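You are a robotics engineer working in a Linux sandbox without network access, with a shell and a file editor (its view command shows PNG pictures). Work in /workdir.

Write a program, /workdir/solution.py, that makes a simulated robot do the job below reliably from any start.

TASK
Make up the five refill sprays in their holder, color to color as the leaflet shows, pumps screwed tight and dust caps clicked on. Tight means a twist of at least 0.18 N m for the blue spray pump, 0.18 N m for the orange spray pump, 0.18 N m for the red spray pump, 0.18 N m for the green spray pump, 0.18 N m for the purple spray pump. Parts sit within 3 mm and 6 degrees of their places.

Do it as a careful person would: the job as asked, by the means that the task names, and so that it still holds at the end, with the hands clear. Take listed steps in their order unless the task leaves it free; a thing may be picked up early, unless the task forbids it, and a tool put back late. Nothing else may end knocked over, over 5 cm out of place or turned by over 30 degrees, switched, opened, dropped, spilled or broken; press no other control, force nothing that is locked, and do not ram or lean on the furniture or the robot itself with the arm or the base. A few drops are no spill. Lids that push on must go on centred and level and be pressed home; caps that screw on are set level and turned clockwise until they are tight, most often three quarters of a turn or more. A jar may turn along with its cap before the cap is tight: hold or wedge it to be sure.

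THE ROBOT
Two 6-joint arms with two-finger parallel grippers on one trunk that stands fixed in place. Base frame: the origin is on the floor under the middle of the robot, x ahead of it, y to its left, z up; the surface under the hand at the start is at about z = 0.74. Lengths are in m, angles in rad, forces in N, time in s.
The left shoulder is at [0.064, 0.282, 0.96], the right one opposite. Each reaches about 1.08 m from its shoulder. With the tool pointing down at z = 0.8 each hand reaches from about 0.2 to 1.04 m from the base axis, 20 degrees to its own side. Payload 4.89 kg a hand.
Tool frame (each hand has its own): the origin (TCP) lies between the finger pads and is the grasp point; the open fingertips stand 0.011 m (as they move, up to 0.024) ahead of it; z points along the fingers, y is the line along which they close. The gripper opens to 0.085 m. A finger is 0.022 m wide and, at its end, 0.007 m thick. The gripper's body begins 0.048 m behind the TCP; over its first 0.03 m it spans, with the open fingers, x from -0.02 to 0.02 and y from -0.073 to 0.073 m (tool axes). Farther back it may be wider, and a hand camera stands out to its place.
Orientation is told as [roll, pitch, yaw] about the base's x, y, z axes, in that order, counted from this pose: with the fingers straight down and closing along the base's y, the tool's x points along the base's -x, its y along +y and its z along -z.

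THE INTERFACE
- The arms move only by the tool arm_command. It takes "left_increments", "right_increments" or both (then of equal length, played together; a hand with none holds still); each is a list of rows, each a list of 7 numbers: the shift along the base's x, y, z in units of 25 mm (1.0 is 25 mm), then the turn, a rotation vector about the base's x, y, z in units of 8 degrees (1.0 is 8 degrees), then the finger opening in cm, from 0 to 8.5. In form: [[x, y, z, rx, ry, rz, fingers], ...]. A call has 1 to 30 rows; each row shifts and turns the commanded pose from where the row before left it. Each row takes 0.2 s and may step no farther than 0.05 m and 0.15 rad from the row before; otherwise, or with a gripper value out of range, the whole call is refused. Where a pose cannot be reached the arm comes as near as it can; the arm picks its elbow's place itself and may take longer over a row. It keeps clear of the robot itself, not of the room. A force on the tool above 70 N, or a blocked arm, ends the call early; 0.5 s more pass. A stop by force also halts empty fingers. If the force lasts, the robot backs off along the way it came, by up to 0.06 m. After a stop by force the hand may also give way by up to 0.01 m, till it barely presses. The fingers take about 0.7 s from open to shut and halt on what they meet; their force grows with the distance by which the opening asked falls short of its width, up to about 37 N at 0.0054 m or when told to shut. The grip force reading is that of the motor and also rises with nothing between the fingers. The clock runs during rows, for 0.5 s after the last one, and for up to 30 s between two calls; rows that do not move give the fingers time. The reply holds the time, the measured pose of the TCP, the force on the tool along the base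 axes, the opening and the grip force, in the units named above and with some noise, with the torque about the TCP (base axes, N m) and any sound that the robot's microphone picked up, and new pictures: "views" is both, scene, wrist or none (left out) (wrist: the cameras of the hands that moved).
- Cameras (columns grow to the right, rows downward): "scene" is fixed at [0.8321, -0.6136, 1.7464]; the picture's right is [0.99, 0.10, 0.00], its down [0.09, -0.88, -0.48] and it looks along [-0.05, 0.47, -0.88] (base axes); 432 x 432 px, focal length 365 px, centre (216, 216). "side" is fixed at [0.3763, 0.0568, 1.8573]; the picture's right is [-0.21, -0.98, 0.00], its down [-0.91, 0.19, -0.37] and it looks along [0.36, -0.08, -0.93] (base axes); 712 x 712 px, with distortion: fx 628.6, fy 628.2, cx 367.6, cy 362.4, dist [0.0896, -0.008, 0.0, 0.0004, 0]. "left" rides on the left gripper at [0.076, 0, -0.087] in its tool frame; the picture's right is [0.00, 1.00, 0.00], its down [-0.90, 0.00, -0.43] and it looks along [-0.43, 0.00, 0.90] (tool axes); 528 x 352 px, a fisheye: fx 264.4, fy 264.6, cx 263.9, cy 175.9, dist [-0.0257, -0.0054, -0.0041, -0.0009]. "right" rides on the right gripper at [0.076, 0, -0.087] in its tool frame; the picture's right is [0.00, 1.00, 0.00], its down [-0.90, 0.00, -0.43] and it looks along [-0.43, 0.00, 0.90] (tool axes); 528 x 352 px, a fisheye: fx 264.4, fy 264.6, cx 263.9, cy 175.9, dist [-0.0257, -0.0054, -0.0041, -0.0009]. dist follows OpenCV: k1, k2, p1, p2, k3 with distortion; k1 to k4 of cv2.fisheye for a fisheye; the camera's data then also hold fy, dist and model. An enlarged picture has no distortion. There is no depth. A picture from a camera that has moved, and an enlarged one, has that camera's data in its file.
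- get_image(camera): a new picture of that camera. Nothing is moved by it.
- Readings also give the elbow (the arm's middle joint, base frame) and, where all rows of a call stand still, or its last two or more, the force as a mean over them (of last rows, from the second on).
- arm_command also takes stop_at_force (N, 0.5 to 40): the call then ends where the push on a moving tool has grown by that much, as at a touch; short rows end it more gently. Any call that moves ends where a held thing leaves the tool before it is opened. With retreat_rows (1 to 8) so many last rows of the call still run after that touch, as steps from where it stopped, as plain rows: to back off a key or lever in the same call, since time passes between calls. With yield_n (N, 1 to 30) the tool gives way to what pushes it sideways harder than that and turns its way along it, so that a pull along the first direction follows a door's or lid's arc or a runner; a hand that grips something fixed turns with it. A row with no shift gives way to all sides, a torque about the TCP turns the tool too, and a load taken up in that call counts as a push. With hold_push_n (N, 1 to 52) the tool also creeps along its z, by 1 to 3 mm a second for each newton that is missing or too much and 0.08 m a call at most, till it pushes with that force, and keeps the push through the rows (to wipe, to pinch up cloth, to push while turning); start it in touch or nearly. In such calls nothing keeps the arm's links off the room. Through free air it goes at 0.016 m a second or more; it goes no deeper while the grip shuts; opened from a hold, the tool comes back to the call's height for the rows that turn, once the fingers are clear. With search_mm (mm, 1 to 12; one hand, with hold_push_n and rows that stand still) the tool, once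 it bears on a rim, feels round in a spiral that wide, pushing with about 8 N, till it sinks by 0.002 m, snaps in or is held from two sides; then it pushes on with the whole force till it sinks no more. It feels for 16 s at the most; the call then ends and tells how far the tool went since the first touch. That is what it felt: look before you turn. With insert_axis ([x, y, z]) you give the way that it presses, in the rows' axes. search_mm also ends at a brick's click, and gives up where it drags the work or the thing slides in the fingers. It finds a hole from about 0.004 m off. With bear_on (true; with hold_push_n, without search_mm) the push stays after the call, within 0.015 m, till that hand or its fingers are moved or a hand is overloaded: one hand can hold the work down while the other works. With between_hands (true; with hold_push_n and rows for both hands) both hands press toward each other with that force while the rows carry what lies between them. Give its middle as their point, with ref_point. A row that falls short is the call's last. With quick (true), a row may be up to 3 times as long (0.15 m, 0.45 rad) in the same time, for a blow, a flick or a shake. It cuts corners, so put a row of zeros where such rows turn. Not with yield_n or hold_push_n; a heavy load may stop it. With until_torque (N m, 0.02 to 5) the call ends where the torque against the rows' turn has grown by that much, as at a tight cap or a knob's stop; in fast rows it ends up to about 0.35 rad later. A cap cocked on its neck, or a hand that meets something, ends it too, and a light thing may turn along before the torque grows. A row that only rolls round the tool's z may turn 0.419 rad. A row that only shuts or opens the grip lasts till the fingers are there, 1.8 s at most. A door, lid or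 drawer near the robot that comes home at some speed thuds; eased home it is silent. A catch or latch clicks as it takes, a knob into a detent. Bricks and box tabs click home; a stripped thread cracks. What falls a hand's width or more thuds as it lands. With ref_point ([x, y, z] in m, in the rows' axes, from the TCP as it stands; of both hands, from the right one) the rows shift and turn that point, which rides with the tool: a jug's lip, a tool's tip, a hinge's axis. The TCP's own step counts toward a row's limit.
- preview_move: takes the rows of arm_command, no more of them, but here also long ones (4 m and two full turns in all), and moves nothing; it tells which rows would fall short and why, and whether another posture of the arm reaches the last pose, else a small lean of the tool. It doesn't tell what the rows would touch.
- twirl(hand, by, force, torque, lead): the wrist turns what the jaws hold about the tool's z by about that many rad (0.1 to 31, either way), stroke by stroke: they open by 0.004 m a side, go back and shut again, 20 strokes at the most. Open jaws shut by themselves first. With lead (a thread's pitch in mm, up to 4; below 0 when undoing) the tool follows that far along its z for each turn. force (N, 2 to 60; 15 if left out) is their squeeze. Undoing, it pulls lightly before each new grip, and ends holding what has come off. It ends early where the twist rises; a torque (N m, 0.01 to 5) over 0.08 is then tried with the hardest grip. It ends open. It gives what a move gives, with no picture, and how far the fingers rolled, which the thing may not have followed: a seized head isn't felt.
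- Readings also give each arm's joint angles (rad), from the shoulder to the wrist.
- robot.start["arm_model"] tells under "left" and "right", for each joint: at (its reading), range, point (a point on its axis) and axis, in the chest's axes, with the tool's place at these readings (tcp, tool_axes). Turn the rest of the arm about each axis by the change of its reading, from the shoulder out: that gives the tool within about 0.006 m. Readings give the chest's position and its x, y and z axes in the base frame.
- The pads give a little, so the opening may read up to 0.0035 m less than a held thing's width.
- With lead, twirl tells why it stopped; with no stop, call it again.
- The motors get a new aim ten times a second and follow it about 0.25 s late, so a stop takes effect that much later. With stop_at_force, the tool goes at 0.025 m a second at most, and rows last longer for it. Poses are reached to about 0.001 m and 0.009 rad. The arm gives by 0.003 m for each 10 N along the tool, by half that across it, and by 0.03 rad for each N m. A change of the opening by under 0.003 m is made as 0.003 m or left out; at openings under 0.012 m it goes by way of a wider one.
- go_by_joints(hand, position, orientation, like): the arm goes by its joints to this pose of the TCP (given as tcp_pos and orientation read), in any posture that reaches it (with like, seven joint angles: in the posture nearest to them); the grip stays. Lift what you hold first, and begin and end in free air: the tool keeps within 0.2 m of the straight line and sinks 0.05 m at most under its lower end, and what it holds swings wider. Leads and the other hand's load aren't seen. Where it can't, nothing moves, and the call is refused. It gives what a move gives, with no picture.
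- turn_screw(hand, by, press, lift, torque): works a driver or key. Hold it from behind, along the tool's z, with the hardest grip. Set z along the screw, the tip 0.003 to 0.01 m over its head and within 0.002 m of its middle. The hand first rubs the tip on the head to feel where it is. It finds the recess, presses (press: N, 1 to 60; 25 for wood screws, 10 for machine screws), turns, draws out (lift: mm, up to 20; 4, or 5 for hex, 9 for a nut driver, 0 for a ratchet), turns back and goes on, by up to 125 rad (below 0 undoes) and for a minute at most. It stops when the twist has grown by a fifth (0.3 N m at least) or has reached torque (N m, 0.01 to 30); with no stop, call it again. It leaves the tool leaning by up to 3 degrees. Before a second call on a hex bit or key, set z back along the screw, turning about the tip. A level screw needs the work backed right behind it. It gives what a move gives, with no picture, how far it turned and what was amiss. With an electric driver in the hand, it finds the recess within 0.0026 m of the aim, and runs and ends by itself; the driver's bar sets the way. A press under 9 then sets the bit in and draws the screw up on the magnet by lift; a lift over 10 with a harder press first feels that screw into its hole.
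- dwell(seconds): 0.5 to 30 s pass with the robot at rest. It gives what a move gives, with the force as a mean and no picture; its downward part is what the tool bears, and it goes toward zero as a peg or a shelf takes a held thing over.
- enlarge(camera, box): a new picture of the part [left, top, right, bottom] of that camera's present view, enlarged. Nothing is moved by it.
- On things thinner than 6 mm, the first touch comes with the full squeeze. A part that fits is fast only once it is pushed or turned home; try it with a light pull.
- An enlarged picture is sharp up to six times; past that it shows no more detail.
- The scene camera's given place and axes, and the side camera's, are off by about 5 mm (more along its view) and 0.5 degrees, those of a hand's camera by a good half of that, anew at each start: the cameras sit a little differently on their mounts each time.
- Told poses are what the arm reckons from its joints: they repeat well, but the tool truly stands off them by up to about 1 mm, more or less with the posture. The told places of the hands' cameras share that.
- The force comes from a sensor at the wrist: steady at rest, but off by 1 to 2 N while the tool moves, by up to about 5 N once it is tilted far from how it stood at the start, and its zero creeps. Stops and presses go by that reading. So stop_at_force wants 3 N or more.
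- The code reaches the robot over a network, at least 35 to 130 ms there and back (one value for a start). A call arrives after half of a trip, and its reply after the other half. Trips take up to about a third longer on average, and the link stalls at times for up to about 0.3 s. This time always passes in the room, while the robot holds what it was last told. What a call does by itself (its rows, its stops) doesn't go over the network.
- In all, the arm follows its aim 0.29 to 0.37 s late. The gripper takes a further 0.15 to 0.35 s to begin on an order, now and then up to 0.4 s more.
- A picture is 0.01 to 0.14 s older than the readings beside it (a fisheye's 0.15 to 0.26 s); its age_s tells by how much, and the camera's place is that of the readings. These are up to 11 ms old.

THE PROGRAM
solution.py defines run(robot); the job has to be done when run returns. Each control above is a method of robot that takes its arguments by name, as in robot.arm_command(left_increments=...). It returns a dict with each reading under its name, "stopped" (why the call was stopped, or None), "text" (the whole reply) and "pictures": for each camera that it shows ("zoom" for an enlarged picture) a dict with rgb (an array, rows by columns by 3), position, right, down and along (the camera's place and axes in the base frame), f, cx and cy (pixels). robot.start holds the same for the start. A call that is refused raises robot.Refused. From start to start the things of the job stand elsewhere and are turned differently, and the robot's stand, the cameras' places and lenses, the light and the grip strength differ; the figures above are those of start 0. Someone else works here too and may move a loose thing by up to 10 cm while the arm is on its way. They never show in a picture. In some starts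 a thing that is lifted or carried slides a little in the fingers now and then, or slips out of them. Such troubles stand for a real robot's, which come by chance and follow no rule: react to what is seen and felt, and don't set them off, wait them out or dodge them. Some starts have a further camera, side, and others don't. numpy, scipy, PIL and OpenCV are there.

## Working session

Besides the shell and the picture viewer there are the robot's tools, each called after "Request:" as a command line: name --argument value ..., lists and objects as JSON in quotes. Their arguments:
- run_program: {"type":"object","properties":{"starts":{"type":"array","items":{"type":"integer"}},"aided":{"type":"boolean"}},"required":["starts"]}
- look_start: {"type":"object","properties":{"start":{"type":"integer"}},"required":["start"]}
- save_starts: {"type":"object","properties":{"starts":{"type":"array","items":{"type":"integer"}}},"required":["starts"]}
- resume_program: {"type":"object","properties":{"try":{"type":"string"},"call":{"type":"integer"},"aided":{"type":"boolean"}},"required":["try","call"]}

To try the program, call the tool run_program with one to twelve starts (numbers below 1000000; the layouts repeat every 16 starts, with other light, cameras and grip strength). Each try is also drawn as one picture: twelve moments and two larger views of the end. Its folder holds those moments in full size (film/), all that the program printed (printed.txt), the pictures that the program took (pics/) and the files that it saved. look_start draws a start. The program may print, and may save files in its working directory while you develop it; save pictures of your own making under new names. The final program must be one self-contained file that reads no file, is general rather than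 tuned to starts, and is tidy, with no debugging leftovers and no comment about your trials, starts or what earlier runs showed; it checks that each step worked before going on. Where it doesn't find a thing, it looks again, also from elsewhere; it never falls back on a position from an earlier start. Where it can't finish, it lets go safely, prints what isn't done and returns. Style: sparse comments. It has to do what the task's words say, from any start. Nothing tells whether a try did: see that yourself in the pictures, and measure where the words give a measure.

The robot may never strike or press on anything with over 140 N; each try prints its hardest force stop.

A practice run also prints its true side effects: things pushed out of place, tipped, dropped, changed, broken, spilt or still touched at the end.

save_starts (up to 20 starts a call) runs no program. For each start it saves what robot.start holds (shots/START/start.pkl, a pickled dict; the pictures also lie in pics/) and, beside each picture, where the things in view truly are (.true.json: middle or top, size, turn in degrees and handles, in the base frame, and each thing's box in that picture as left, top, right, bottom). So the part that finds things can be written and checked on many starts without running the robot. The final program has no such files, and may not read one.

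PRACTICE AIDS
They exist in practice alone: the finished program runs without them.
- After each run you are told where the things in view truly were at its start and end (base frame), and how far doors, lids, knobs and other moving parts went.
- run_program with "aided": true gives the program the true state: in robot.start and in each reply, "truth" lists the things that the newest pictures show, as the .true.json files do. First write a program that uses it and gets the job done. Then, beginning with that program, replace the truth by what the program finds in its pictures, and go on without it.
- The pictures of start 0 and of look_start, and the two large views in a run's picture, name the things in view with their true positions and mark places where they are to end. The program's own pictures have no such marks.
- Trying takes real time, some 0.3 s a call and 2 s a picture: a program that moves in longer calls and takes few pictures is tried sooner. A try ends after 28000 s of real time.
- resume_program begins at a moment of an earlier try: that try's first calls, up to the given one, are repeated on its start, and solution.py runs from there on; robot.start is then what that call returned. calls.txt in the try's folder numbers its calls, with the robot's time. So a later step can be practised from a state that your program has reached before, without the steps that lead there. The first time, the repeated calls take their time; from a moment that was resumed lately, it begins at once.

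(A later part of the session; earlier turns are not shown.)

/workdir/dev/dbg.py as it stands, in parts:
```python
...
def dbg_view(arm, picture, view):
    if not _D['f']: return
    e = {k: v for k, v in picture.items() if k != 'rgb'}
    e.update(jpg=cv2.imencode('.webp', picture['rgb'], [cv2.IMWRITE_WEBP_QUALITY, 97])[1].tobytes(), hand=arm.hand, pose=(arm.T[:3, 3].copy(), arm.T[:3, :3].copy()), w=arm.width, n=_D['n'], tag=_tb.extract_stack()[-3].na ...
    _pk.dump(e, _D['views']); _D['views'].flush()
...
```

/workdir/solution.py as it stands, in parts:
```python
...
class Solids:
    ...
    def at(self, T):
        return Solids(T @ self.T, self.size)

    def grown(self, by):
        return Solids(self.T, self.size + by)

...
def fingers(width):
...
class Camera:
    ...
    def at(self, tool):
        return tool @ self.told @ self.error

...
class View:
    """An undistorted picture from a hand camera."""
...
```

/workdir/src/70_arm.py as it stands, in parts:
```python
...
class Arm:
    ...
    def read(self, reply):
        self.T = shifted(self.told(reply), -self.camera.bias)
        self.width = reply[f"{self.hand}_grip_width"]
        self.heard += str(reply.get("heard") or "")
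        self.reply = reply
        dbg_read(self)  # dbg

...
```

```bash
cd /workdir && sed -n 1081,1620p solution.py
```

```text
class Line:
    """A straight move that turns about the upright the way the wrist can, keeping level things level."""

    def __init__(self, hand, A, B):
        self.A, self.shift = A, B[:3, 3] - A[:3, 3]
        _, _, z, w = Rotation.from_rotvec(rotation_between(A, B)).as_quat()
        self.yaw = 2 * np.arctan2(z, w)
        self.swing = rotation_between(A, pose(turn=-self.yaw * UP) @ B)
        if abs(self.yaw) > 0.3:
            rolls = [joints(hand, self.at(t))[0][5] for t in np.linspace(0, 1, 7)]
            if np.abs(np.diff(rolls)).max() > np.pi:
                self.yaw -= 2 * np.pi * np.sign(self.yaw)
        self.turn = np.hypot(self.yaw, norm(self.swing))

    def at(self, t):
        T = pose(turn=t * self.yaw * UP) @ pose(turn=t * self.swing) @ self.A
        T[:3, 3] = self.A[:3, 3] + t * self.shift
        return T


class Space:
    """What one arm has to keep clear of."""

    def __init__(self, hand, solids):
        self.hand, self.solids = hand, solids

    def gap(self, T, points, middle=None, reach=None):
        if not len(points):
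            return FAR
        if middle is None:
            middle, reach = points.mean(0), 0.07
        return self.solids.near(apply(T, middle), reach + FAR).gaps(apply(T, points)).min(initial=FAR)

    def hand_gap(self, T, width):
        return min(self.gap(T, *cluster) for cluster in hand_skin(round(width * 1000)))

    def room(self, T, width):
        """The least gap around the hand and arm; below zero where the pose is out of reach."""
        if not in_reach(self.hand, T, 0.03):
            return -1.0
        capsules = links(self.hand, T)
        cores = np.concatenate([np.linspace(a, b, 6) for a, b, _ in capsules])
        gaps = self.solids.gaps(cores).min(0) - np.repeat([radius for _, _, radius in capsules], 6) - 0.01
        return min(gaps.min(), self.hand_gap(T, width))

    def sweep(self, poses, width, need, load=NO_LOAD, load_need=None):
        """The least room on the way through the poses, or -1 as soon as it is under the need."""
        least, load_need = FAR, need if load_need is None else load_need
        for A, B in zip(poses, poses[1:]):
            line, t = Line(self.hand, A, B), 0.0
            length = norm(line.shift) + 0.15 * line.turn + 1e-6
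            while True:
                T = line.at(t)
                room, gap = self.room(T, width), self.gap(T, load)
                if room < need or gap < load_need:
                    return -1.0
                least = min(least, room)
                if t == 1:
                    break
                t = min(1, t + (0.005 + max(min(room, gap), 0)) / length)
        return least

    def route(self, A, B, width, load=NO_LOAD):
        """The poses that lead from A to B: well over all loose things if need be, else by some detour."""
        def free(a, b, space=self):
            ends = [T for T in (a, b) if T is A or T is B]
            return space.sweep([a, b], width, min([0.015] + [self.room(T, width) - 0.002 for T in ends]), load,
                               min([0.015] + [self.gap(T, load) - 0.002 for T in ends])) > -1

        if self.room(B, width) == -1:
            return None
        if self.room(A, width) == -1:
            home = Line(self.hand, A, PARKED[self.hand])
            eased = [T for T in map(home.at, (0.03, 0.1, 0.3)) if in_reach(self.hand, T)]
            rest = eased and self.route(eased[0], B, width, load)
            return eased[:1] + rest if rest else None
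        high = Space(self.hand, self.solids + box((0.3, -2, 0), (2, 2, TABLE + 0.095)))
        if free(A, B, self if norm((B - A)[:2, 3]) < 0.06 else high):
            return [B]
        for pull, rise in sorted(itertools.product((0, 0.07, 0.15, 0.25), (0, 0.03, 0.06, 0.1, 0.15, 0.22)), key=sum):
            height = max(A[2, 3], B[2, 3]) + rise
            a, b = (shifted(T, [-min(pull, max(T[0, 3] - 0.5, 0)), 0, height - T[2, 3]]) for T in (A, B))
            if free(A, a) and free(b, B) and free(a, b, high):
                return [a, b, B]
        return self.detour(A, B, free)

    def detour(self, A, B, free):
        """Grow random paths from both ends till two of them meet."""
        trees = [[[A]], [[B]]]
        for turn in range(400):
            side = turn % 2
            path = trees[side][RANDOM.integers(len(trees[side]))]
            place = RANDOM.uniform((0.35, -0.3, 0.9), (0.85, 0.3, 1.15)) + 0.2 * SIDES[self.hand] * Y
            line = Line(self.hand, path[-1], rolled(self.hand, place, -UP, RANDOM.uniform(-2, 2)))
            T = shifted(line.at(RANDOM.uniform() ** 3), RANDOM.normal((-0.01, 0, 0.02), 0.02))
            if in_reach(self.hand, T) and free(path[-1], T):
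                trees[side].append(path + [T])
                for other in sorted(trees[1 - side], key=lambda other: apart(other[-1], T))[:2]:
                    if free(other[-1], T):
                        out, back = (other, path + [T]) if side else (path + [T], other)
                        return out[1:] + back[::-1]
        return None

    def way_in(self, T, width, need):
        """The pose from which open fingers come straight to T, and the room they have."""
        if self.room(T, width) >= need:
            for back in (-T[:3, 2], UP):
                start = shifted(T, 0.055 * back)
                room = self.sweep([T, start], width, need)
                if room > 0:
                    return start, room
        return None, -1.0

    def way_out(self, T, width, load, need, standing):
        """The poses that lift a held part clear: straight up, or first out from under something."""
        clear = (rise for rise in (0.007, 0.025) if not standing or self.gap(shifted(T, rise * UP), load) > 0.002)
        raised, lifted = shifted(T, next(clear, 0.07) * UP), shifted(T, 0.08 * UP)
        heights = apply(T, load)[:, 2]
        top = load[heights > heights.max() - 0.01]
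        if self.sweep([T, lifted], width, need, top if standing else load, min(self.gap(T, load), 0.002) - 0.0005) > 0:
            if standing or self.sweep([shifted(T, 0.02 * UP), lifted], width, need, load, 0.003) > 0:
                return [lifted]
        if self.sweep([T, raised], width, need) < 0:
            return None
        for *shift, yaw in ESCAPES:
            out = shifted(raised @ pose(turn=yaw * raised[2, :3]), shift)
            up = shifted(out, max(lifted[2, 3] - out[2, 3], 0.01) * UP)
            if all(self.gap(shifted(out, share * (up - out)[:3, 3]), load) > 0.005 for share in (0.6, 0.3, 0.8)):
                begun = Line(self.hand, raised, out).at(0.01 / norm(np.array(shift)))
                if self.sweep([up, out, begun], width, need + 0.001, load, 0.0025) > 0:
                    return [raised, out, up]
        return None


class Grip:
    """A way to take a part: the tool's pose in the part's frame, and what it is good for."""

    def __init__(self, part, hand, T, width, cost, firm):
        self.part, self.hand, self.width, self.firm = part, hand, width, firm
        self.G = inverse(part.T) @ T
        self.slant = tilt(-self.G[:3, 2])
        self.fits = firm and self.slant < (1.1 if part.kind == "pump" else 0.55 if part.kind == "cap" else 0.85)
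        self.cost = (cost + 1.2 * self.slant ** 2 * self.fits - 0.8 * SIDES[hand] * T[1, 3]
                     + 0.1 * abs(joints(hand, T)[0][5]))
        self.planned = T
        for missed in part.missed:
            self.cost += 1.2 * (apart(T, missed.planned, 0.03) < 0.015)
            self.cost += 0.3 * (hand == missed.hand and abs(self.slant - missed.slant) < 0.1)
        self.opening = self.start = self.lift = self.felt = None

    @property
    def load(self):
        return apply(inverse(self.G), self.part.shape.points)

    def holds(self, width):
        return width > 0.0015 and abs(width - self.felt) < 0.004

    def shut(self, tool, width):
        """Take the grip from where the part lay as the fingers shut: they centre it and square it up."""
        self.felt = width
        planned, seen = inverse(self.G), inverse(tool) @ self.part.T
        if self.firm:
            axis, middle = seen[:3, 2] * (1, 0, 1), apply(seen, self.part.shape.middle) * (1, 0, 1)
            seen = frame(middle, axis, planned[:3, 0]) @ pose(-self.part.shape.middle)
        self.G = inverse(seen)


# Where on its axis a part is held, and how far the fingertips pass that point.
HOLDS = {"bottle": (0.019, (0.01,)), "pod": (0.0139, (0.0035, 0.001)), "pump": (0.019, (0.006, 0.002)),
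         "cap": (0.004, (0.007, 0.002))}
# How far a leaning hand swings to each side as it screws.
SWING = 0.7
# How far over its seat a part begins to enter.
ENTRIES = {"bottle": 0.03, "pod": 0.0278, "pump": 0.0807, "cap": 0.0217}


def tool_pose(point, closing, lean, width, beyond):
    """The tool's pose with its fingertips so far beyond a point, leaning about the closing line."""
    z = apply(pose(turn=lean * closing), unit(np.cross(closing, np.cross(closing, UP))))
    return frame(point + (beyond - fingertip(width)) * z, z, np.cross(closing, z))


def over_point(point, aim, turn=0.0, offset=(0, 0, 0.0135)):
    """The tool's pose with this offset of it on a point, aimed so and then turned about the upright."""
    return pose(point, turn * UP) @ aim @ pose(-np.array(offset))


def grips(part):
    """All ways to take a part, the best first."""
    T, axis = part.T, part.T[:3, 2]
    lying = abs(axis[2]) < 0.7
    base = frame(T[:3, 3], axis, UP + 0.01 * X)

    def across(base, angles):
        lines = [base[:3, :3] @ level(angle) for angle in np.radians(angles)]
        return [line for line in lines if abs(line[2]) < min(abs(other[2]) for other in lines) + 0.15]

    around = across(base, np.arange(0, 360, 15))
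    closings = across(T, (0, 90, 180, 270)) if part.kind == "bottle" else around
    height, depths = HOLDS[part.kind]
    holds = [(height, closings, WIDTHS[part.kind], depth, 0.8 * i, True) for i, depth in enumerate(depths)]
    if part.kind == "bottle":
        holds += [(0.0425, around, 0.0236, 0.003, 1.5, False)]
    if part.kind == "pump" and lying:
        holds += [(z, around, 0.004, 0.005, 1.2 - 10 * z, False) for z in (-0.01, -0.028, -0.043)]
        holds += [(0.046, around, 0.019, 0.004, 1.5, False), (height, (axis, -axis), 0.024, -0.01, 2.5, False)]
    leans, found = np.radians(np.arange(-60, 61, 7.5 if lying else 15)), []
    for z, lines, width, depth, cost, firm in holds:
        for hand, closing, lean in itertools.product(SIDES, lines, leans):
            tool = tool_pose(apply(T, z * UP), closing, lean, width, depth)
            if in_reach(hand, tool):
                found.append(Grip(part, hand, tool, width, cost + 0.7 * lean ** 2, firm))
    return sorted(found, key=lambda grip: grip.cost)


def pinches(part):
    """Makeshift grips, drawn at random, that are only good for getting a part out of a tight place."""
    points, axis = part.solids.skin(0.002), part.T[:3, 2]
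    found = []
    for _ in range(30000):
        closing = level(RANDOM.uniform(0, 2 * np.pi)) + RANDOM.normal(0, 0.2) * UP
        closing, lean = unit(closing), RANDOM.uniform(-1.2, 1.2)
        askew = min(np.arcsin(abs(closing @ axis)), np.arccos(abs(closing @ axis)))
        if askew > 0.4:
            continue
        T = tool_pose(points[RANDOM.integers(len(points))] + RANDOM.normal(0, 0.005, 3), closing, lean, 0.02, 0)
        x, y, z = apply(inverse(T), points).T
        outside = np.maximum(np.abs(x) - 0.011, z - fingertip(0.02))
        pinched, brushed = outside < -0.0025, outside < 0.0015
        if pinched.sum() < 8 or np.ptp(y[brushed]) > min(np.ptp(y[pinched]) + 0.002, 0.06):
            continue
        low, high = y[pinched].min(), y[pinched].max()
        ends = [np.column_stack([x, z])[pinched & (np.abs(y - end) < 0.0008)] for end in (low, high)]
        overlap = max(cv2.pointPolygonTest(cv2.convexHull(np.float32(a)), tuple(point), True)
                      for a, b in (ends, ends[::-1]) for point in b[::max(1, len(b) // 6)])
        if -overlap < 0.3 * (high - low):
            T = T @ pose((0, (low + high) / 2, fingertip(0.02) - fingertip(high - low)))
            cost = 3 + 3 * askew + 0.7 * lean ** 2 - 0.3 * np.log(pinched.sum())
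            found += [Grip(part, hand, T, high - low, cost, False) for hand in SIDES if in_reach(hand, T)]
    return sorted(found, key=lambda grip: grip.cost)


def crowding(room):
    return 2.5 * max(0, 1 - room / 0.007) ** 2


class Planner:
    def __init__(self, world):
        self.world = world

    def space(self, hand, without=()):
        other = "left" if hand == "right" else "right"
        return Space(hand, self.world.solids(without) + self.world.walls() + TRUNK
                     + arm_solids(other, PARKED[other], 0.085).grown(0.03))

    def try_pick(self, grip, space, need):
        """Work out the way to and from a grip; gives its cost, which is inf where there is no room."""
        T = grip.part.T @ grip.G
        if space.room(T, grip.width) < need:
            return np.inf
        best = np.inf
        for gap, cost in ((0.007, 0), (0.0035, 0.6)):
            opening = max(grip.width + 2 * gap, 0.014)
            start, room = space.way_in(T, opening, need) if cost < best else (None, 0)
            if start is not None and cost + crowding(room) < best:
                best, grip.opening, grip.start = cost + crowding(room), opening, start
        grip.lift = best < np.inf and space.way_out(T, grip.width, grip.load, need, grip.part.T[2, 2] > 0.95)
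        return grip.cost + best if grip.lift else np.inf

    def best_pick(self, part, candidates, follow_up, without=(), need=0.0015):
        """The cheapest of these grips that has room and a follow-up, with that follow-up."""
        spaces = {hand: self.space(hand, [part, *without]) for hand in SIDES}
        best, least, known = None, np.inf, {}
        for grip in candidates:
            if grip.cost >= least:
                break
            key = (grip.hand, *np.round([*grip.G[2], grip.width], 3))
            if known.get(key, True) is None:
                continue
            cost = self.try_pick(grip, spaces[grip.hand], need)
            if cost < least:
                if key not in known:
                    known[key] = follow_up(grip)
                if known[key] is not None:
                    best, least = grip, cost
        return best

    def set_down(self, grip, T, space, rise, need=0.003):
        """The room there is to lower a held part to T, let go and draw back; below zero if under the need."""
        tool = T @ grip.G
        back, room = space.way_in(tool, max(grip.width + 0.009, 0.014), need)
        return room if back is None else min(room, space.sweep([tool, shifted(tool, rise * UP)], grip.width, need))

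    def fitting(self, grip, without=(), roll=None):
        """The best pose of a held part in its seat, of those that differ by a turn about its axis.

        Roll is that of a hand that has the part already; less room will do for it.
        """
        part, world = grip.part, self.world
        margin, need = (0.1, 0.003) if roll is None else (0.04, 0.0005)
        stack, seat, rise = world.stack(part.colour), world.seat(part), ENTRIES[part.kind] + 0.03
        space = self.space(grip.hand, [part, *stack, *without])
        loose = join(other.solids for other in world.known([part, *without]) if not other.seated)
        column = lattice(0, 0, np.arange(0, rise, 0.01))[:, None] + apply(seat, part.shape.points)
        if loose.gaps(column.reshape(-1, 3)).min(initial=1) < 0:
            return None
        own = Space(grip.hand, join(other.solids for other in stack))
        options = []
        for yaw in np.radians(np.arange(0, 360, 90 if part.kind == "bottle" else 15)):
            T = seat @ pose(turn=yaw * UP)
            angles = joints(grip.hand, T @ grip.G)[0]
            if all(in_reach(grip.hand, shifted(T @ grip.G, height * UP), margin) for height in (0, rise)):
                options.append((0.1 * abs(angles[5] - (roll or 0)) + 0.3 * abs(angles[4] - np.pi / 2), T))
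        best, least = None, np.inf
        for cost, T in sorted(options, key=lambda option: option[0]):
            if cost < least and own.hand_gap(T @ grip.G, grip.width) > need - 0.0055:
                room = self.set_down(grip, T, space, rise, need)
                if room > 0 and cost + crowding(room - 0.004) < least:
                    best, least = T, cost + crowding(room - 0.004)
        return best

    def direct(self, part, without=(), hands=SIDES):
        """A grip that takes a part straight to its seat."""
        candidates = [grip for grip in grips(part) if grip.fits and grip.hand in hands]
        return self.best_pick(part, candidates, lambda grip: self.fitting(grip, without), without)

    def spots(self, part):
        """Open places on the table, the best first."""
        world = self.world
        places = lattice(np.arange(world.table[0, 0] + 0.1, 0.85, 0.025), np.arange(-0.35, 0.4, 0.025), TABLE + 0.01)
        gaps = world.solids([part])[1:].gaps(places).min(0)
        merit = 4 * np.minimum(gaps, 0.11) - 0.5 * norm(places[:, :2] - (0.56, 0)) - 0.2 * norm(places - part.last)
        kept = []
        for i in np.argsort(-merit):
            if gaps[i] > 0.04 and len(kept) < 4 and all(norm(places[i] - other) > 0.08 for other in kept):
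                kept.append(places[i])
        return kept

    def staging(self, grip, onward=True):
        """A pose on the open table to set a held part down in; with onward, one that leads on to its seat."""
        part, space = grip.part, self.space(grip.hand, [grip.part])
        standing = part.kind != "pump" and grip.slant < 1.1
        along = heading(grip.G[:3, 2] + 0.01 * grip.G[:3, 0])
        along = level(np.round(along / (np.pi / 2)) * np.pi / 2 if part.kind == "bottle" else along)
        for spot, yaw in itertools.product(self.spots(part), np.radians((180, 135, 225, 90, 270, 45, 315, 0))):
            if standing:
                T = frame([*spot[:2], TABLE + HALF_LENGTHS[part.kind]], UP, level(yaw))
            else:
                T = (frame([*spot[:2], TABLE + WIDTHS[part.kind] / 2], level(yaw), UP)
                     @ inverse(frame(0 * UP, UP, -along)))
            if (space.gap(shifted(T, 0.02 * UP), part.shape.points) > 0.012
                    and self.set_down(grip, shifted(T, 0.002 * UP), space, 0.05) > 0):
                before, part.T = part.T, T
                leads_on = not onward or self.direct(part)
                part.T = before
                if leads_on:
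                    return T
        return None

    def pick(self, part):
        """The next grip on the way to seating a part, and whether it is only to set something down elsewhere."""
        grip = self.direct(part)
        if grip:
            return grip, False
        grip = self.best_pick(part, grips(part), self.staging)
        seat = self.world.seat(part)[:3, 3]
        loose = [(min(norm(other.middle - part.middle), norm(other.middle - seat)), other)
                 for other in self.world.known([part]) if not other.seated]
        loose = [other for distance, other in sorted(loose, key=lambda pair: pair[0]) if distance < 0.13]
        for count, other in enumerate(loose, 1):
            if not grip and (self.direct(part, loose[:count])
                             or self.best_pick(part, grips(part), self.staging, loose[:count])):
                grip = self.best_pick(other, grips(other), self.aside)
        grip = grip or self.best_pick(part, grips(part), self.aside) or self.best_pick(part, pinches(part), self.aside)
        for other in loose:
            grip = grip or self.best_pick(other, grips(other), self.aside)
        grip = grip or self.best_pick(part, grips(part) + pinches(part), self.aside, need=0.0003)
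        if not grip:
            raise Trouble(f"there is no room to take the {part}")
        return grip, True

    def aside(self, grip):
        return self.staging(grip, onward=False)

    def overhead(self, part, arms):
        """A hand and its orientation for working on a part's seat from above; it leans only for a far seat."""
        point = apply(self.world.seat(part), (0.02 if part.kind == "pump" else HALF_LENGTHS[part.kind] + 0.008) * UP)
        spaces = {hand: self.space(hand, [part, *self.world.stack(part.colour)]) for hand in SIDES}
        best, most = None, 0.0
        for lean in (0, 0.2, 0.3, 0.4, 0.5, 0.6):
            turns = np.linspace(-1, 1, 9) * (SWING if lean else 1.2) * (part.kind == "pump")
            for hand, space in spaces.items():
                if lean:
                    away = heading(point - arm_base(hand))
                    aims = [frame(0 * UP, np.sin(lean) * level(away + aside) - np.cos(lean) * UP, top)
                            for aside in (0, -0.3, 0.3, -0.6, 0.6) for top in (UP, -UP)]
                else:
                    aims = [shifted(rolled(hand, point, -UP, roll), -point) for roll in np.arange(-1.5, 1.6, 0.5)]
                for aim in aims:
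                    poses = [over_point(point + 0.06 * UP, aim), *(over_point(point, aim, turn) for turn in turns)]
                    room = min(space.room(T, 0.045) for T in poses)
                    merit = (min(room, 0.012) + 0.004 - 0.001 * abs(joints(hand, poses[0])[0][5])
                             - 0.002 * (arms[hand].off(PARKED[hand]) < 0.01))
                    if room > 0.001 and merit > most:
                        best, most = (hand, aim), merit
            if most > 0.005:
                break
        if not best:
            raise Trouble(f"there is no room over the {part}")
        return best

    def viewpoint(self, arm, point, targets, taken, without, distance):
        """A pose and route from which the camera sees the most of some points, from a new side."""
        space, solids = self.space(arm.hand), self.world.solids(without)
        aim = frame(arm.camera.told[:3, 3], SIGHT, X)
        options = []
        for lean, bearing in [(0, 0), *itertools.product((0.35, 0.65, 0.95), np.radians(np.arange(0, 360, 30)))]:
            out = np.cos(lean) * UP + np.sin(lean) * level(bearing)
            fresh = min([np.arccos(min(out @ unit(eye - point), 1)) for eye in taken] + [0.7])
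            for reach in (distance, 1.35 * distance):
                eye = point + reach * out
                seen = np.mean(solids.first_hit(eye, targets - eye) > 0.99)
                for yaw in np.radians(np.arange(0, 360, 60)):
                    T = frame(eye, -out, level(yaw)) @ inverse(aim)
                    effort = norm(rotation_between(arm.T, T)) + 3 * norm(T[:3, 3] - arm.T[:3, 3])
                    options.append((0.06 * effort + 0.25 * lean + 3 * reach - 2 * seen - 1.5 * fresh, T))
        for _, T in sorted(options, key=lambda option: option[0]):
            if in_reach(arm.hand, T, 0.2) and space.room(T, arm.opening) > 0.02:
                route = space.route(arm.T, T, arm.opening)
                if route:
                    return route
        return None


# ---------------------------------------------------------------- moving and looking

class Arm:
    def __init__(self, robot, hand):
        self.robot, self.hand, self.heard = robot, hand, ""
        self.camera = Camera(robot.get_image(camera=hand)["pictures"][hand], self.told(robot.start))
        self.read(robot.start)
        self.opening = min(self.width, 0.085)

    def told(self, reply):
        turn = Rotation.from_euler("xyz", reply[f"{self.hand}_orientation"]).as_rotvec()
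        return pose(reply[f"{self.hand}_tcp_pos"], turn) @ TOOL_DOWN

    def read(self, reply):
        self.T = shifted(self.told(reply), -self.camera.bias)
        self.width = reply[f"{self.hand}_grip_width"]
        self.heard += str(reply.get("heard") or "")
        self.reply = reply

    def call(self, control, **arguments):
        """Run a control that moves the arm; gives the reason if it was stopped."""
        try:
            self.read(control(**arguments))
        except self.robot.Refused as refusal:
            raise Trouble(f"the {self.hand} arm refused: {refusal}") from None
        if "left the tool" in str(self.reply["stopped"]):
            raise Trouble(f"the part has slipped out of the {self.hand} hand")
        return self.reply["stopped"] and self.reply["stopped"].split(";")[0]

    def play(self, poses, **options):
        """Send one row for each pose."""
        rows = np.array([[*(B - A)[:3, 3] / 0.025, *np.degrees(rotation_between(A, B)) / 8, 100 * self.opening]
                         for A, B in zip([self.T, *poses], poses)]).tolist()
        for first in range(0, len(rows), 30):
            increments = {f"{self.hand}_increments": rows[first:first + 30]}
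            stopped = self.call(self.robot.arm_command, **increments, **options)
            if stopped:
                return stopped
        return None

    def steps(self, A, B, step):
        line = Line(self.hand, A, B)
        count = int(max(norm(line.shift) / step, line.turn / 0.13)) + 1
        return [line.at((i + 1) / count) for i in range(count)]

    def move(self, route, step=0.04, **options):
        """Follow a route through free air, resting at its corners, and see that the hand arrives."""
        poses = []
        for A, B in zip([self.T, *route], route):
            poses += self.steps(A, B, step) + [B, B]
        stopped = self.play(poses + poses[-1:], **options)
        for _ in range(2):
            if not stopped and 0.002 < self.off(route[-1]) < 0.03:
                stopped = self.play(self.steps(self.T, route[-1], 0.01) + route[-1:] * 2, **options)
        if stopped or self.off(route[-1]) > 0.004:
            raise Trouble(f"the {self.hand} arm did not arrive: {stopped or 'it fell short'}")

    def lower(self, height, force, step=0.001):
        """Go straight down to this height, or till the push has grown by this force."""
        return self.play(self.steps(self.T, shifted(self.T, (height - self.T[2, 3]) * UP), step), stop_at_force=force)

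    def off(self, T):
        return apart(self.T, T, 0.03)

    def align(self, T):
        """Make small corrections till the hand stands at T."""
        for _ in range(3):
            if self.off(T) > 0.0004:
                self.move([T], 0.01)

    def set_fingers(self, opening):
        self.opening = min(opening, 0.085)
        self.play([self.T] * 3)

    def look(self, box):
        picture = self.robot.enlarge(camera=self.hand, box=[int(side) for side in box])["pictures"]["zoom"]
        view = View(picture, self.camera, fingers(self.width).grown(0.0015).at(self.T))
        return view

    def look_at(self, points, margin):
        """An enlarged picture of these points and a margin around them."""
        points = np.reshape(points, (-1, 1, 3)) + margin * np.vstack([np.eye(3), -np.eye(3)])
        pixels = np.clip(self.camera.pixel(self.T, points.reshape(-1, 3)), 0, (528, 352))
        half = np.clip(np.ptp(pixels, axis=0).max() / 2, 45, 135)
        middle = np.clip((pixels.min(0) + pixels.max(0)) / 2, half, np.array([528, 352]) - half)
        return self.look([*middle - half, *middle + half])


# ---------------------------------------------------------------- the job

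# Where the hands stand to see the whole table: x, y and a lean to the left.
SURVEY = {"left": ((0.52, 0.48, 0.1), (0.8, 0.48, 0.1), (0.8, 0.2, 0), (0.52, 0.2, 0)),
          "right": ((0.52, -0.28, -0.3), (0.8, -0.28, -0.3), (0.8, -0.06, 0), (0.52, -0.06, 0))}
WHOLE_VIEW, NEAR_VIEW = (94, 40, 434, 220), (144, 0, 382, 230)
TWIST = 0.25


class Job:
    def __init__(self, robot):
        self.robot = robot
        self.arms = {hand: Arm(robot, hand) for hand in SIDES}
        self.world = World()
        self.planner = Planner(self.world)
        self.held = None
        self.holder_moved = False
```

```bash
cd /workdir && sed -n 1621,2167p solution.py
```

```text
    # ---- getting about

    def go(self, arm, T):
        """Take the hand, and what it holds, to a pose by a clear route."""
        held = self.held if self.held and self.held.hand == arm.hand else None
        space = self.planner.space(arm.hand, [held.part] if held else [])
        route = space.route(arm.T, T, *((held.width, held.load) if held else (max(arm.opening, arm.width),)))
        if not route:
            raise Trouble(f"the {arm.hand} arm has no clear route")
        arm.move(route, 0.03 if held else 0.04)

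    def park(self, arm):
        if arm.off(PARKED[arm.hand]) > 0.01:
            self.go(arm, PARKED[arm.hand])

    def use(self, hand):
        """One arm works while the other is parked."""
        self.park(self.arms["left" if hand == "right" else "right"])
        return self.arms[hand]

    def arm_for(self, point):
        """The arm on the side of a point; near the middle, the one that is at work."""
        working = sum(SIDES[hand] * (arm.off(PARKED[hand]) > 0.01) for hand, arm in self.arms.items())
        return self.use("left" if point[1] + 0.04 * working > 0 else "right")

    # ---- looking

    def survey(self, shift=(0, 0, 0)):
        """Pictures of the whole table from high up."""
        views = []
        for hand, stands in SURVEY.items():
            arm = self.use(hand) if self.world.trays else self.arms[hand]
            for i, (x, y, lean) in enumerate(stands):
                T = shifted(pose((x, y, 1.12), lean * X) @ TOOL_DOWN, shift)
                while not in_reach(hand, T):
                    T = shifted(T, -0.005 * X)
                if self.world.trays and i == 0:
                    self.go(arm, T)
                else:
                    arm.move([T])
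                views.append(arm.look(WHOLE_VIEW))
            arm.move([PARKED[hand]])
            balance(arm.camera, views[-len(stands):])
        return views

    def calibrate(self, arm):
        """Learn how the hand's camera sits from views of the holder on all sides; gives the holder's pose."""
        world, views = self.world, []
        space = Space(arm.hand, world.solids() + world.walls() + box((0, -1, 0), (2, 1, TABLE + 0.1)))
        for lean, yaw, distance in ((0, 0, 0.3), (0, -1.3, 0.19), (0.6, 0, 0.22), (0, 1.3, 0.19)):
            turn = pose(turn=yaw * UP) @ pose(turn=-lean * Y) @ TOOL_DOWN
            for nearer in (0, 0.05, 0.1, 0.15):
                point = world.holder[:3, 3] + nearer * unit((-1, SIDES[arm.hand], 0))
                T = shifted(turn, point - apply(turn, arm.camera.told[:3, 3] + distance * SIGHT))
                route = (in_reach(arm.hand, T) and space.room(T, arm.opening) > 0.01
                         and space.route(arm.T, T, arm.opening))
                if route:
                    arm.move(route)
                    views.append(arm.look(NEAR_VIEW))
                    break
        arm.move(space.route(arm.T, PARKED[arm.hand], arm.opening) or [shifted(arm.T, 0.1 * UP), PARKED[arm.hand]])
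        T, quality = calibrate(arm.camera, views, SHAPES["holder"], world.holder)
        if quality < 0.7:
            arm.camera.error = np.eye(4)
            raise Trouble("the holder is not where it was seen")
        return T

    def agree(self, holders):
        """Give each arm the bias that makes both see the holder in the same place."""
        mean = np.mean(holders, 0)
        self.world.holder = frame([*mean[:2, 3], HOLDER_TOP], UP, mean[:3, 0])
        for arm, T in zip(self.arms.values(), holders):
            arm.camera.bias += (T - self.world.holder)[:3, 3]
            arm.read(arm.reply)

    def get_to_know(self):
        """Find the table, the holder, the trays and the parts."""
        world = self.world
        for arm in self.arms.values():
            arm.move([shifted(arm.T, max(1.12 - arm.T[2, 3], 0) * UP), PARKED[arm.hand]])
        for shift in ((0, 0, 0), (0.04, 0.03, 0.03), (-0.05, -0.03, 0.05), (0.02, 0, -0.03)):
            try:
                views = self.survey(shift)
                world.holder, support = find_holder(views)
                if support < 0.25:
                    continue
                world.table = find_table(views)
                world.leaflet = find_leaflet(views, world.table)[0]
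                self.agree([self.calibrate(arm) for arm in self.arms.values()])
                trays = find_trays(views, world.table)
                if min(support for _, _, support in trays) > 0.35:
                    world.trays = [tray[:2] for tray in trays]
                    world.discover(views)
                    return
            except Trouble as trouble:
                print(trouble)
        raise Trouble("the holder and the trays were not found")

    def close_up(self, arm, point, targets, without=(), count=2, distance=0.22):
        """Views of a place from different sides."""
        views = []
        for _ in range(count):
            route = self.planner.viewpoint(arm, point, targets, [view.eye for view in views], without, distance)
            if route:
                arm.move(route)
                views.append(arm.look_at(point, distance - 0.125))
        if not views:
            raise Trouble(f"the {arm.hand} camera cannot get a view")
        return views

    def inspect(self, arm, part):
        """Look closely at a loose part and at what lies around it."""
        point = part.middle
        views = self.close_up(arm, point, apply(part.T, part.shape.points[::5]), [part], 2 + (part.failures > 0))
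        self.world.update(views, point)
        if part.T is None or norm(part.middle - point) > 0.02:
            raise Trouble(f"the {part} is not where it was")

    def look_around(self, point, distance):
        around = point + distance * lattice((-0.15, 0, 0.15), (-0.15, 0, 0.15), 0)
        self.world.update(self.close_up(self.arm_for(point), point, around, (), 3, distance), point)

    def look_everywhere(self):
        world = self.world
        views = self.survey(RANDOM.uniform(-0.03, 0.03, 3))
        holder, support = find_holder(views)
        if support > 0.3 and apart(holder, world.holder) > 0.006:
            world.move_holder(holder)
        self.holder_moved = False
        world.update(views, world.holder[:3, 3])

    def search(self, part):
        """Look for a lost part: around its last place, over the whole table, in its seat and in all nooks."""
        world, seat = self.world, self.world.seat(part)[:3, 3]
        last = seat if part.last is None else part.last
        nooks = [apply(T, (0.019, y, 0.018)) for T, _ in world.trays for y in (-0.05, 0.05)]
        nooks += [apply(world.holder, (x, 0, 0)) for x in (-0.1, 0.1)]
        looks = [(self.look_around, np.array([*last[:2], TABLE + 0.02]), 0.28), (self.look_everywhere,)]
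        looks.insert(0 if norm((last - seat)[:2]) < 0.04 or part.failures > 1 else 2, (self.look_in_seat, part))
        looks += [(self.look_around, nook, 0.22) for nook in sorted(nooks, key=lambda nook: norm(nook - last))]
        for look, *arguments in looks:
            if part.T is None:
                attempt(look, *arguments)
        if part.T is None and not self.feel_seated(part):
            raise Trouble(f"the {part} was not found")

    def look_in_seat(self, part):
        """A part may have fallen into its place; an empty seat looks much the same, so touch decides."""
        height = self.examine(self.arm_for(self.world.seat(part)[:3, 3]), part)[1]
        part.T = None
        if height is not None:
            self.feel_seated(part)

    def sight_seat(self, colour, views, hidden=Solids(), without=()):
        """Measure where the holder stands, and the bottle of this colour in it; gives whether either showed."""
        world, bottle = self.world, self.world.parts[colour, "bottle"]
        others = join(part.solids for part in world.known(without)) + hidden
        showing = sum(len(visible_edges(view, SHAPES["holder"], world.holder, others)[0]) for view in views) > 30
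        spread = (0.003, 0.003, 0.0007, 0.001, 0.001, 0.02) if showing else (0.0005,) * 3 + (0.001,) * 3
        # A label's edge lies so near the rim that one can be taken for the other.
        across = np.outer((0.003, -0.003, 0.006, -0.006) if showing else (), world.holder[:3, 1])
        T, support = fit_from(across, SHAPES["holder"], world.holder, views, others,
                              (0.005, 0.003, 0.002, 0.001, 0.0007), spread)
        if support > 0.45:
            world.move_holder(T)
        elif showing:
            self.holder_moved = True
            raise Trouble("the holder is not where it was")
        return (bottle.seated and self.sight_bottle(bottle, views, hidden, without)) or showing

    def sight_bottle(self, bottle, views, hidden, without):
        others = self.world.solids([bottle, *without]).grown(-0.0005) + hidden
        T, support = fit(bottle.shape, bottle.T, views, others, (0.002, 0.001, 0.0007),
                         (0.0006, 0.0006, 0.0001, 0.002, 0.002, 0.02))
        if support > 0.4:
            bottle.T = T
        return support > 0.4

    # ---- taking and letting go

    def follow(self, part, views):
        """Refine a part's pose with the views from the way in."""
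        T, score, shown = self.world.judge(part, part.T, views, (0.004, 0.002, 0.001, 0.0007), 0.001)
        if shown > 0.35 * len(views):
            if score < 0.45:
                part.T = None
                raise Trouble(f"the {part} is not where it was")
            reversed_ = T[:3, 2] @ part.T[:3, 2] < 0
            part.T = T if abs(T[2, 2]) < 0.997 else frame(T[:3, 3], np.sign(T[2, 2]) * UP, T[:3, 0])
            if reversed_:
                raise Trouble(f"the {part} lies the other way round")

    def take(self, grip):
        arm, part = self.use(grip.hand), grip.part
        before = part.middle
        arm.opening = min(arm.opening, grip.opening)
        self.go(arm, grip.start)
        arm.set_fingers(grip.opening)
        views = [arm.look_at(part.middle, 0.04)]
        self.follow(part, views)
        correction = (part.middle - before) * (1, 1, 0.5)
        try:
            arm.move([shifted(grip.planned, correction)], 0.01, stop_at_force=5)
            views.append(arm.look_at(part.middle, 0.035))
            self.follow(part, views)
            arm.set_fingers(0)
            if not max(grip.width - 0.005, 0.0015) < arm.width < grip.width + (0.003 if grip.firm else 0.006):
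                raise Trouble(f"the fingers did not close on the {part} as they should")
        except Trouble:
            arm.set_fingers(max(grip.opening, arm.width + 0.005))
            arm.move([grip.start], 0.01)
            raise
        grip.shut(arm.T, arm.width)
        self.held, part.clicked = grip, False
        if len(grip.lift) > 1:
            arm.move([shifted(T, correction) for T in grip.lift], 0.005, stop_at_force=10)
        else:
            arm.move([shifted(grip.lift[0], correction)], 0.015)

    def held_points(self, arm):
        return apply(arm.T, self.held.load)

    def feel_in_hand(self, arm, view):
        """Correct the grip by where a view shows the held part."""
        grip, part = self.held, self.held.part
        if not grip.holds(arm.width):
            raise Trouble(f"the {part} has slipped in the fingers")
        expected = arm.T @ inverse(grip.G)
        slides = np.outer((0.005, 0.01, 0.015, 0.02), arm.T[2, 1] * arm.T[:3, 1] - UP)
        T, support = fit_from(slides, part.shape, expected, [view], Solids(),
                              (0.008, 0.005, 0.003, 0.002, 0.001, 0.0007),
                              (0.003, 0.0003, 0.003, 0.005, 0.12, 0.005), part.colour, arm.T)
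        ends = np.outer((-1, 1), HALF_LENGTHS[part.kind] * UP)
        slid = norm(view.project(apply(T, ends)) - view.project(apply(expected, ends))).max() / view.scale(T[:3, 3])
        if slid < 0.001:
            T, support = fit(part.shape, expected, [view], Solids(), (0.0015, 0.001, 0.0007),
                             (0.0004, 0.0003, 0.0004, 0.003, 0.008, 0.003), axes=arm.T)
        if support > 0.3:
            grip.G = inverse(T) @ arm.T

    def let_go(self, arm, T):
        """Open the fingers on a part that now rests at T, if that is known, and draw back."""
        grip, self.held = self.held, None
        grip.part.T = T
        space = self.planner.space(arm.hand, [grip.part, *self.world.stack(grip.part.colour)])
        arm.set_fingers(max(grip.width + 0.009, arm.width + 0.006, 0.014))
        back = space.way_in(arm.T, arm.opening, -0.003)[0]
        arm.move([shifted(arm.T, -0.055 * arm.T[:3, 2]) if back is None else back], 0.012)

    def set_aside(self):
        """Put the held part down on the open table."""
        grip = self.held
        arm, part = self.arms[grip.hand], grip.part
        self.feel_in_hand(arm, arm.look_at(self.held_points(arm), 0.012))
        T = self.planner.staging(grip)
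        T = self.planner.aside(grip) if T is None else T
        if T is None:
            raise Trouble(f"there is no room to put the {part} down")
        self.go(arm, shifted(T @ grip.G, 0.035 * UP))
        self.feel_in_hand(arm, arm.look_at(self.held_points(arm), 0.012))
        tool = T @ grip.G
        arm.move([shifted(tool, 0.02 * UP)], 0.01, stop_at_force=5)
        near = shifted(tool, 0.006 * UP)
        arm.play(arm.steps(arm.T, near, 0.005) + arm.steps(near, shifted(tool, -0.003 * UP), 0.001), stop_at_force=3)
        self.let_go(arm, T)

    def abandon(self):
        """Let go of a part whose place in the fingers is not known, as low down as it can be brought."""
        arm, part = self.arms[self.held.hand], self.held.part
        if arm.width > 0.0015:
            for spot in self.planner.spots(part):
                if attempt(self.go, arm, shifted(arm.T, (spot - arm.T[:3, 3]) * (1, 1, 0))) or arm.width < 0.0015:
                    break
        if arm.width > 0.0015:
            attempt(arm.lower, TABLE + 0.02, 3, 0.003)
        part.T = arm.T @ inverse(self.held.G)
        self.let_go(arm, None)

    # ---- putting together

    def clicked(self, part):
        """Whether a click has been heard while working on this part."""
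        for arm in self.arms.values():
            part.clicked, arm.heard = part.clicked or "snap" in arm.heard, ""
        return part.clicked

    def insert(self):
        """Put the held part in its seat."""
        grip = self.held
        arm, part, world = self.arms[grip.hand], grip.part, self.world
        target = self.planner.fitting(grip, roll=joints(arm.hand, arm.T)[0][5])
        if target is None:
            raise Trouble(f"there is no room to fit the {part}")
        turn, entry = inverse(world.seat(part)) @ target, ENTRIES[part.kind]
        rest = THREAD_LENGTH if part.kind == "pump" else 0

        def over(height):
            return shifted(world.seat(part) @ turn @ grip.G, height * UP)

        def hidden():
            return part.shape.solids.at(arm.T @ inverse(grip.G)).grown(0.001)

        self.go(arm, over(entry + 0.025))
        self.feel_in_hand(arm, arm.look_at(self.held_points(arm), 0.015))
        mouth = apply(world.holder, POCKETS[part.colour] + np.outer((0, SEATS[part.kind]), UP))
        if not self.sight_seat(part.colour, [arm.look_at(mouth, 0.075)], hidden(), [part]):
            self.sight_seat(part.colour, [arm.look(NEAR_VIEW)], hidden(), [part])
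        arm.move([over(entry + 0.007)], 0.01)
        points = self.held_points(arm)
        view = arm.look_at(np.vstack([points, points.mean(0) - (HALF_LENGTHS[part.kind] + 0.025) * UP]), 0.02)
        self.feel_in_hand(arm, view)
        if part.kind != "bottle":
            self.sight_bottle(world.parts[part.colour, "bottle"], [view], hidden(), [part])
        arm.align(over(entry + 0.004))
        heights = [*np.arange(entry + 0.0025, entry - 0.005, -0.0015), *np.arange(entry - 0.008, rest + 0.004, -0.005),
                   *np.arange(rest + 0.003, rest - 0.0045, -0.001)]
        start = arm.T @ inverse(over(entry + 0.004))
        arm.play([start @ over(height) for height in heights], stop_at_force=5)
        before = np.inf
        while 0.004 < (arm.T - over(rest))[2, 3] < before - 0.002:
            before = (arm.T - over(rest))[2, 3]
            arm.play([arm.T] * 2, hold_push_n=6, search_mm=4, insert_axis=[0, 0, -1])
            arm.lower(over(rest - 0.003)[2, 3], 5, 0.002)
        if (arm.T - over(rest))[2, 3] > 0.004 and not self.clicked(part):
            arm.move([shifted(arm.T, (over(entry + 0.025) - arm.T)[2, 3] * UP)], 0.01)
            raise Trouble(f"the {part} did not go in")
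        if part.kind == "cap":
            arm.lower(arm.T[2, 3] - 0.012, 16)
        part.seated, part.turned = True, 0.0
        self.let_go(arm, world.seat(part) @ turn @ pose(rest * UP))
        height = self.check(arm, part, rest)
        part.done = height < 0.003 and (part.kind in ("bottle", "pod") or part.kind == "cap" and self.clicked(part))

    def see_seated(self, part, views, height, closely):
        """The height of a part over its seat, if the views show it standing there."""
        world = self.world
        expected, others = shifted(world.seat(part), height * UP), world.solids([part]).grown(-0.0005)
        if part.T is not None:
            expected[:3, :3] = part.T[:3, :3]
        spread = (0.003, 0.003, 0.003, 0.05, 0.05, 0.05) if closely else (0.0007, 0.0007, 0.001, 0.01, 0.01, 0.02)
        T, support = fit(part.shape, expected, views, others, (0.003, 0.002, 0.001, 0.0007), spread)
        match = agreement(part.shape, T, part.colour, views, others, world.painted(part.colour, [part]))[0]
        off = (T - expected)[:3, 3]
        if support > 0.5 and match > 0.75 and norm(off) < (0.003 if closely else 0.0015) and tilt(T[:3, 2]) < 0.08:
            part.T = shifted(T, -off[2] * UP)
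            return height + off[2]
        return None

    def examine(self, arm, part, height=0.0):
        """Views of a part's seat from two sides, and the part's height over it if they show it there."""
        seat = self.world.seat(part)
        views = self.close_up(arm, apply(seat, part.shape.middle), apply(seat, part.shape.body), [part])
        self.sight_seat(part.colour, views, part.shape.solids.at(seat))
        found = (self.see_seated(part, views, guess, True) for guess in dict.fromkeys([height, *PLAY[part.kind]]))
        return views, next((height for height in found if height is not None), None)

    def check(self, arm, part, height=0.0):
        """Make sure that a part stands in its seat, and give its height over it; if not, it is loose again."""
        found = self.see_seated(part, [arm.look_at(part.middle, 0.05)], height, False)
        if found is None:
            views, found = self.examine(arm, part, height)
        if found is not None:
            return found
        part.T, part.seated, part.done = None, False, False
        self.world.discover(views)
        if part.T is None or norm((part.T - self.world.seat(part))[:3, 3]) < 0.012:
            if self.feel_seated(part):
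                return (part.T - self.world.seat(part))[2, 3]
        raise Trouble(f"the {part} does not sit as it should")

    def feel_top(self, part, force):
        """Push down on a part's seat with the fingertips; gives how far over its place the part's top is met."""
        seat = self.world.seat(part)
        opening, top = (0.022, 0.031) if part.kind == "pump" else (0, HALF_LENGTHS[part.kind])
        hand, aim = self.planner.overhead(part, self.arms)
        arm = self.use(hand)
        lowest = (-0.011 * np.sign(round(aim[2, 0], 2)), 0, fingertip(opening))
        T = over_point(apply(seat, top * UP), aim, offset=lowest)
        arm.opening = min(arm.opening, 0.045)
        self.go(arm, shifted(T, 0.055 * UP))
        arm.set_fingers(opening)
        if not arm.lower(T[2, 3] + 0.012, 3, 0.003):
            arm.lower(T[2, 3] - 0.005 - force / 3000, force)
        height = (arm.T - T)[2, 3]
        arm.move([shifted(T, 0.055 * UP)], 0.012)
        arm.set_fingers(0.045)
        return arm, height

    def feel_seated(self, part):
        """Find out by touch whether a part is in its seat."""
        height = self.feel_top(part, 3)[1]
        if -0.002 < height < max(PLAY[part.kind]) + 0.0025:
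            part.T, part.seated = shifted(self.world.seat(part), height * UP * (part.kind in ("pump", "cap"))), True
            part.done = part.kind in ("bottle", "pod")
        return part.seated

    def press(self, cap):
        """Push a cap home with shut fingers."""
        arm, height = self.feel_top(cap, 20 + 12 * (cap.failures % 2))
        cap.done = self.check(arm, cap) < 0.003 and (self.clicked(cap) or height < 0.0007)
        if not cap.done:
            raise Trouble(f"the {cap} did not click on")

    def collar(self, pump):
        """Where a pump is held while it is screwed."""
        height = max(THREAD_LENGTH - pump.turned * THREAD_PITCH / (2 * np.pi), 0)
        return apply(self.world.seat(pump), (0.02 + height) * UP)

    def screw(self, arm, pump, aim, way):
        """Turn a pump some way on (1) or off (-1); gives whether the twist was reached.

        An upright hand twirls it. A leaning one swings about its axis, and trusts the twist only
        when a fresh grip meets it at once.
        """
        if tilt(-aim[:3, 2]) < 0.1:
            stopped = arm.call(self.robot.twirl, hand=arm.hand, by=6.3 * way, force=30, lead=1000 * THREAD_PITCH * way,
                               **({"torque": TWIST} if way > 0 else {}))
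            pump.turned += way * max(abs(arm.reply["fingers rolled"]), 0.5)
            return "torque asked" in str(stopped)
        point = self.collar(pump)
        arm.set_fingers(0.045)
        now = rotation_between(aim, arm.T)[2]
        if arm.play([over_point(point, aim, turn) for turn in np.linspace(now, way * SWING, 14)], stop_at_force=10):
            raise Trouble(f"the hand cannot swing about the {pump}")
        arm.align(over_point(point, aim, way * SWING))
        arm.set_fingers(0)
        start = arm.T
        stopped = arm.play([over_point(point - way * turn * THREAD_PITCH / (2 * np.pi) * UP, aim, way * (SWING - turn))
                            for turn in np.linspace(0, 2 * SWING, 31)[1:]], until_torque=TWIST if way > 0 else 1.0)
        angle = norm(rotation_between(start, arm.T))
        pump.turned += way * max(angle, 0.5)
        return "torque" in str(stopped) and angle < 0.3

    def tighten(self, pump):
        """Screw a pump down till the twist is reached; one that jams on the way is screwed off again."""
        hand, aim = self.planner.overhead(pump, self.arms)
        arm, seat, tight = self.use(hand), self.world.seat(pump), False
        arm.opening = min(arm.opening, 0.045)
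        self.go(arm, over_point(self.collar(pump) + 0.05 * UP, aim))
        arm.set_fingers(0.045)
        self.sight_seat(pump.colour, [arm.look_at(pump.middle, 0.075)])
        arm.align(over_point(self.collar(pump) + 0.03 * UP, aim))
        try:
            arm.move([over_point(self.collar(pump), aim)], 0.01, stop_at_force=5)
            arm.set_fingers(0)
            if abs(arm.width - WIDTHS["pump"]) > 0.003:
                pump.T, pump.seated = None, False
                raise Trouble(f"the {pump} is not on its bottle")
            while pump.jammed and pump.turned > -3:
                self.screw(arm, pump, aim, -1)
            while not (pump.jammed or tight) and pump.turned < 35:
                tight = self.screw(arm, pump, aim, 1)
        finally:
            arm.set_fingers(0.045)
            arm.move([shifted(arm.T, 0.055 * UP)], 0.012)
        if pump.jammed:
            pump.T, pump.seated, pump.jammed = shifted(seat, THREAD_LENGTH * UP), False, False
            raise Trouble(f"the {pump} has to be set on anew")
        pump.T = self.world.seat(pump)
        height = self.check(arm, pump)
        pump.T = shifted(pump.T, height * UP - (pump.T - self.world.seat(pump))[2, 3] * UP)
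        pump.done = tight and (height < 0.003 or pump.turned > 17)
        if not pump.done:
            pump.jammed = height > 0.003 and pump.failures % 2 == 1
            pump.turned = min(pump.turned, 20)
            raise Trouble(f"the {pump} is not screwed tight")

    # ---- the whole

    def advance(self, part):
        """Take one part a step nearer to done."""
        if self.holder_moved:
            self.look_everywhere()
        if part.T is None and not part.seated:
            self.search(part)
        if part.seated:
            if not part.done:
                (self.tighten if part.kind == "pump" else self.press)(part)
            return
        arm = self.arm_for((2 * part.T[:3, 3] + self.world.seat(part)[:3, 3]) / 3)
        self.inspect(arm, part)
        grip, aside = self.planner.pick(part)
        if grip.hand != arm.hand or grip.part is not part:
            self.inspect(self.use(grip.hand), grip.part)
            if part.T is None:
                return
            grip, aside = self.planner.pick(part)
        grip.part.missed.append(grip)
        self.take(grip)
        (self.set_aside if aside else self.insert)()
        grip.part.missed.pop()

    def recover(self):
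        """After a trouble, free the hand of what it holds."""
        if self.held:
            arm = self.arms[self.held.hand]
            if attempt(arm.set_fingers, 0) and self.held.holds(arm.width):
                attempt(self.set_aside)
        if self.held:
            attempt(self.abandon)

    def work_on(self, kind):
        """Seat all parts of one kind, from the holder's far end on."""
        parts = self.world.parts
        for _ in range(50):
            ready = [parts[colour, kind] for colour in COLOURS[::-1 if self.world.holder[0, 0] > 0.2 else 1]
                     if all(parts[colour, below].done for below in KINDS[:KINDS.index(kind)])]
            waiting = [part for part in ready if not part.done and part.failures < 9]
            if not waiting:
                return
            part = min(waiting, key=lambda part: (part.failures // 3, not part.seated, part.last is None))
            if not attempt(self.advance, part):
                part.failures += 1
                self.recover()
            self.clicked(part)

    def review(self):
        """Look over the finished sprays once more."""
        world = self.world
        caps = [part for part in world.known() if part.kind == "cap" and part.done]
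        point = apply(world.holder, SEATS["cap"] * UP)
        arm = self.arm_for(point)
        views = self.close_up(arm, point, apply(world.holder, lattice((-0.14, 0, 0.14), 0, (0, 0.11))), caps, 2, 0.28)
        self.sight_seat(COLOURS[0], views)
        for cap in caps:
            height = self.see_seated(cap, views, 0, False)
            cap.done = (self.check(arm, cap) if height is None else height) < 0.003

    def work(self):
        self.get_to_know()
        parts = self.world.parts.values()
        for _ in range(3):
            for kind in KINDS:
                self.work_on(kind)
            if attempt(self.review) and all(part.done for part in parts):
                break
            for part in parts:
                part.failures = 0
        for arm in self.arms.values():
            attempt(self.park, arm)


def run(robot):
    job = Job(robot)
    attempt(job.work)
    undone = [str(part) for part in job.world.parts.values() if not part.done]
    print("Not done: " + ", ".join(undone) if undone else "All five sprays are made up.")
```

```bash
cd /workdir && grep -n -A3 "view = View(" src/*.py; cat dev/build.py
```

```text
src/70_arm.py:80:        view = View(picture, self.camera, fingers(self.width).grown(0.0015).at(self.T))
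src/70_arm.py-81-        dbg_view(self, picture, view)  # dbg
src/70_arm.py-82-        return view
src/70_arm.py-83-
import glob,sys,re
mode=sys.argv[1] if len(sys.argv)>1 else 'dev'
F=sorted(glob.glob('/workdir/src/*.py')); src=[open(f).read() for f in F]
if mode=='final':
    s=''.join(l for l in ''.join(src).splitlines(True) if not l.rstrip().endswith('# dbg'))
else:
    s=src[0]+open('/workdir/dev/dbg.py').read()+''.join(src[1:])
    if mode!='dev': s+=open('/workdir/dev/'+mode).read()
open('/workdir/solution.py','w').write(s); compile(s,'solution.py','exec'); print(len(s.splitlines()),'lines')
```

```bash
cd /workdir && export OMP_NUM_THREADS=1 OPENBLAS_NUM_THREADS=1 && python - <<'E'
p='src/70_arm.py'; s=open(p).read()
a="""        view = View(picture, self.camera, fingers(self.width).grown(0.0015).at(self.T))
        dbg_view(self, picture, view)  # dbg
        return view
"""
b="""        view = View(picture, self.camera, fingers(self.width).grown(0.0015).at(self.T))  # dbg
        dbg_view(self, picture, view)  # dbg
        return view  # dbg
        return View(picture, self.camera, fingers(self.width).grown(0.0015).at(self.T))
"""
assert a in s; open(p,'w').write(s.replace(a,b))
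E
python dev/build.py final; grep -n dbg solution.py; awk 'length>120' solution.py; grep -n -A3 "def look(self" solution.py; python -m pyflakes solution.py 2>&1 | head; md5sum solution.py; cp solution.py dev/final_v1.py
```

```text
2166 lines
1589:    def look(self, box):
1590-        picture = self.robot.enlarge(camera=self.hand, box=[int(side) for side in box])["pictures"]["zoom"]
1591-        return View(picture, self.camera, fingers(self.width).grown(0.0015).at(self.T))
1592-
python3.13: No module named pyflakes
97216bf95b1a88ad6fd3bd7cab86723b  solution.py
```

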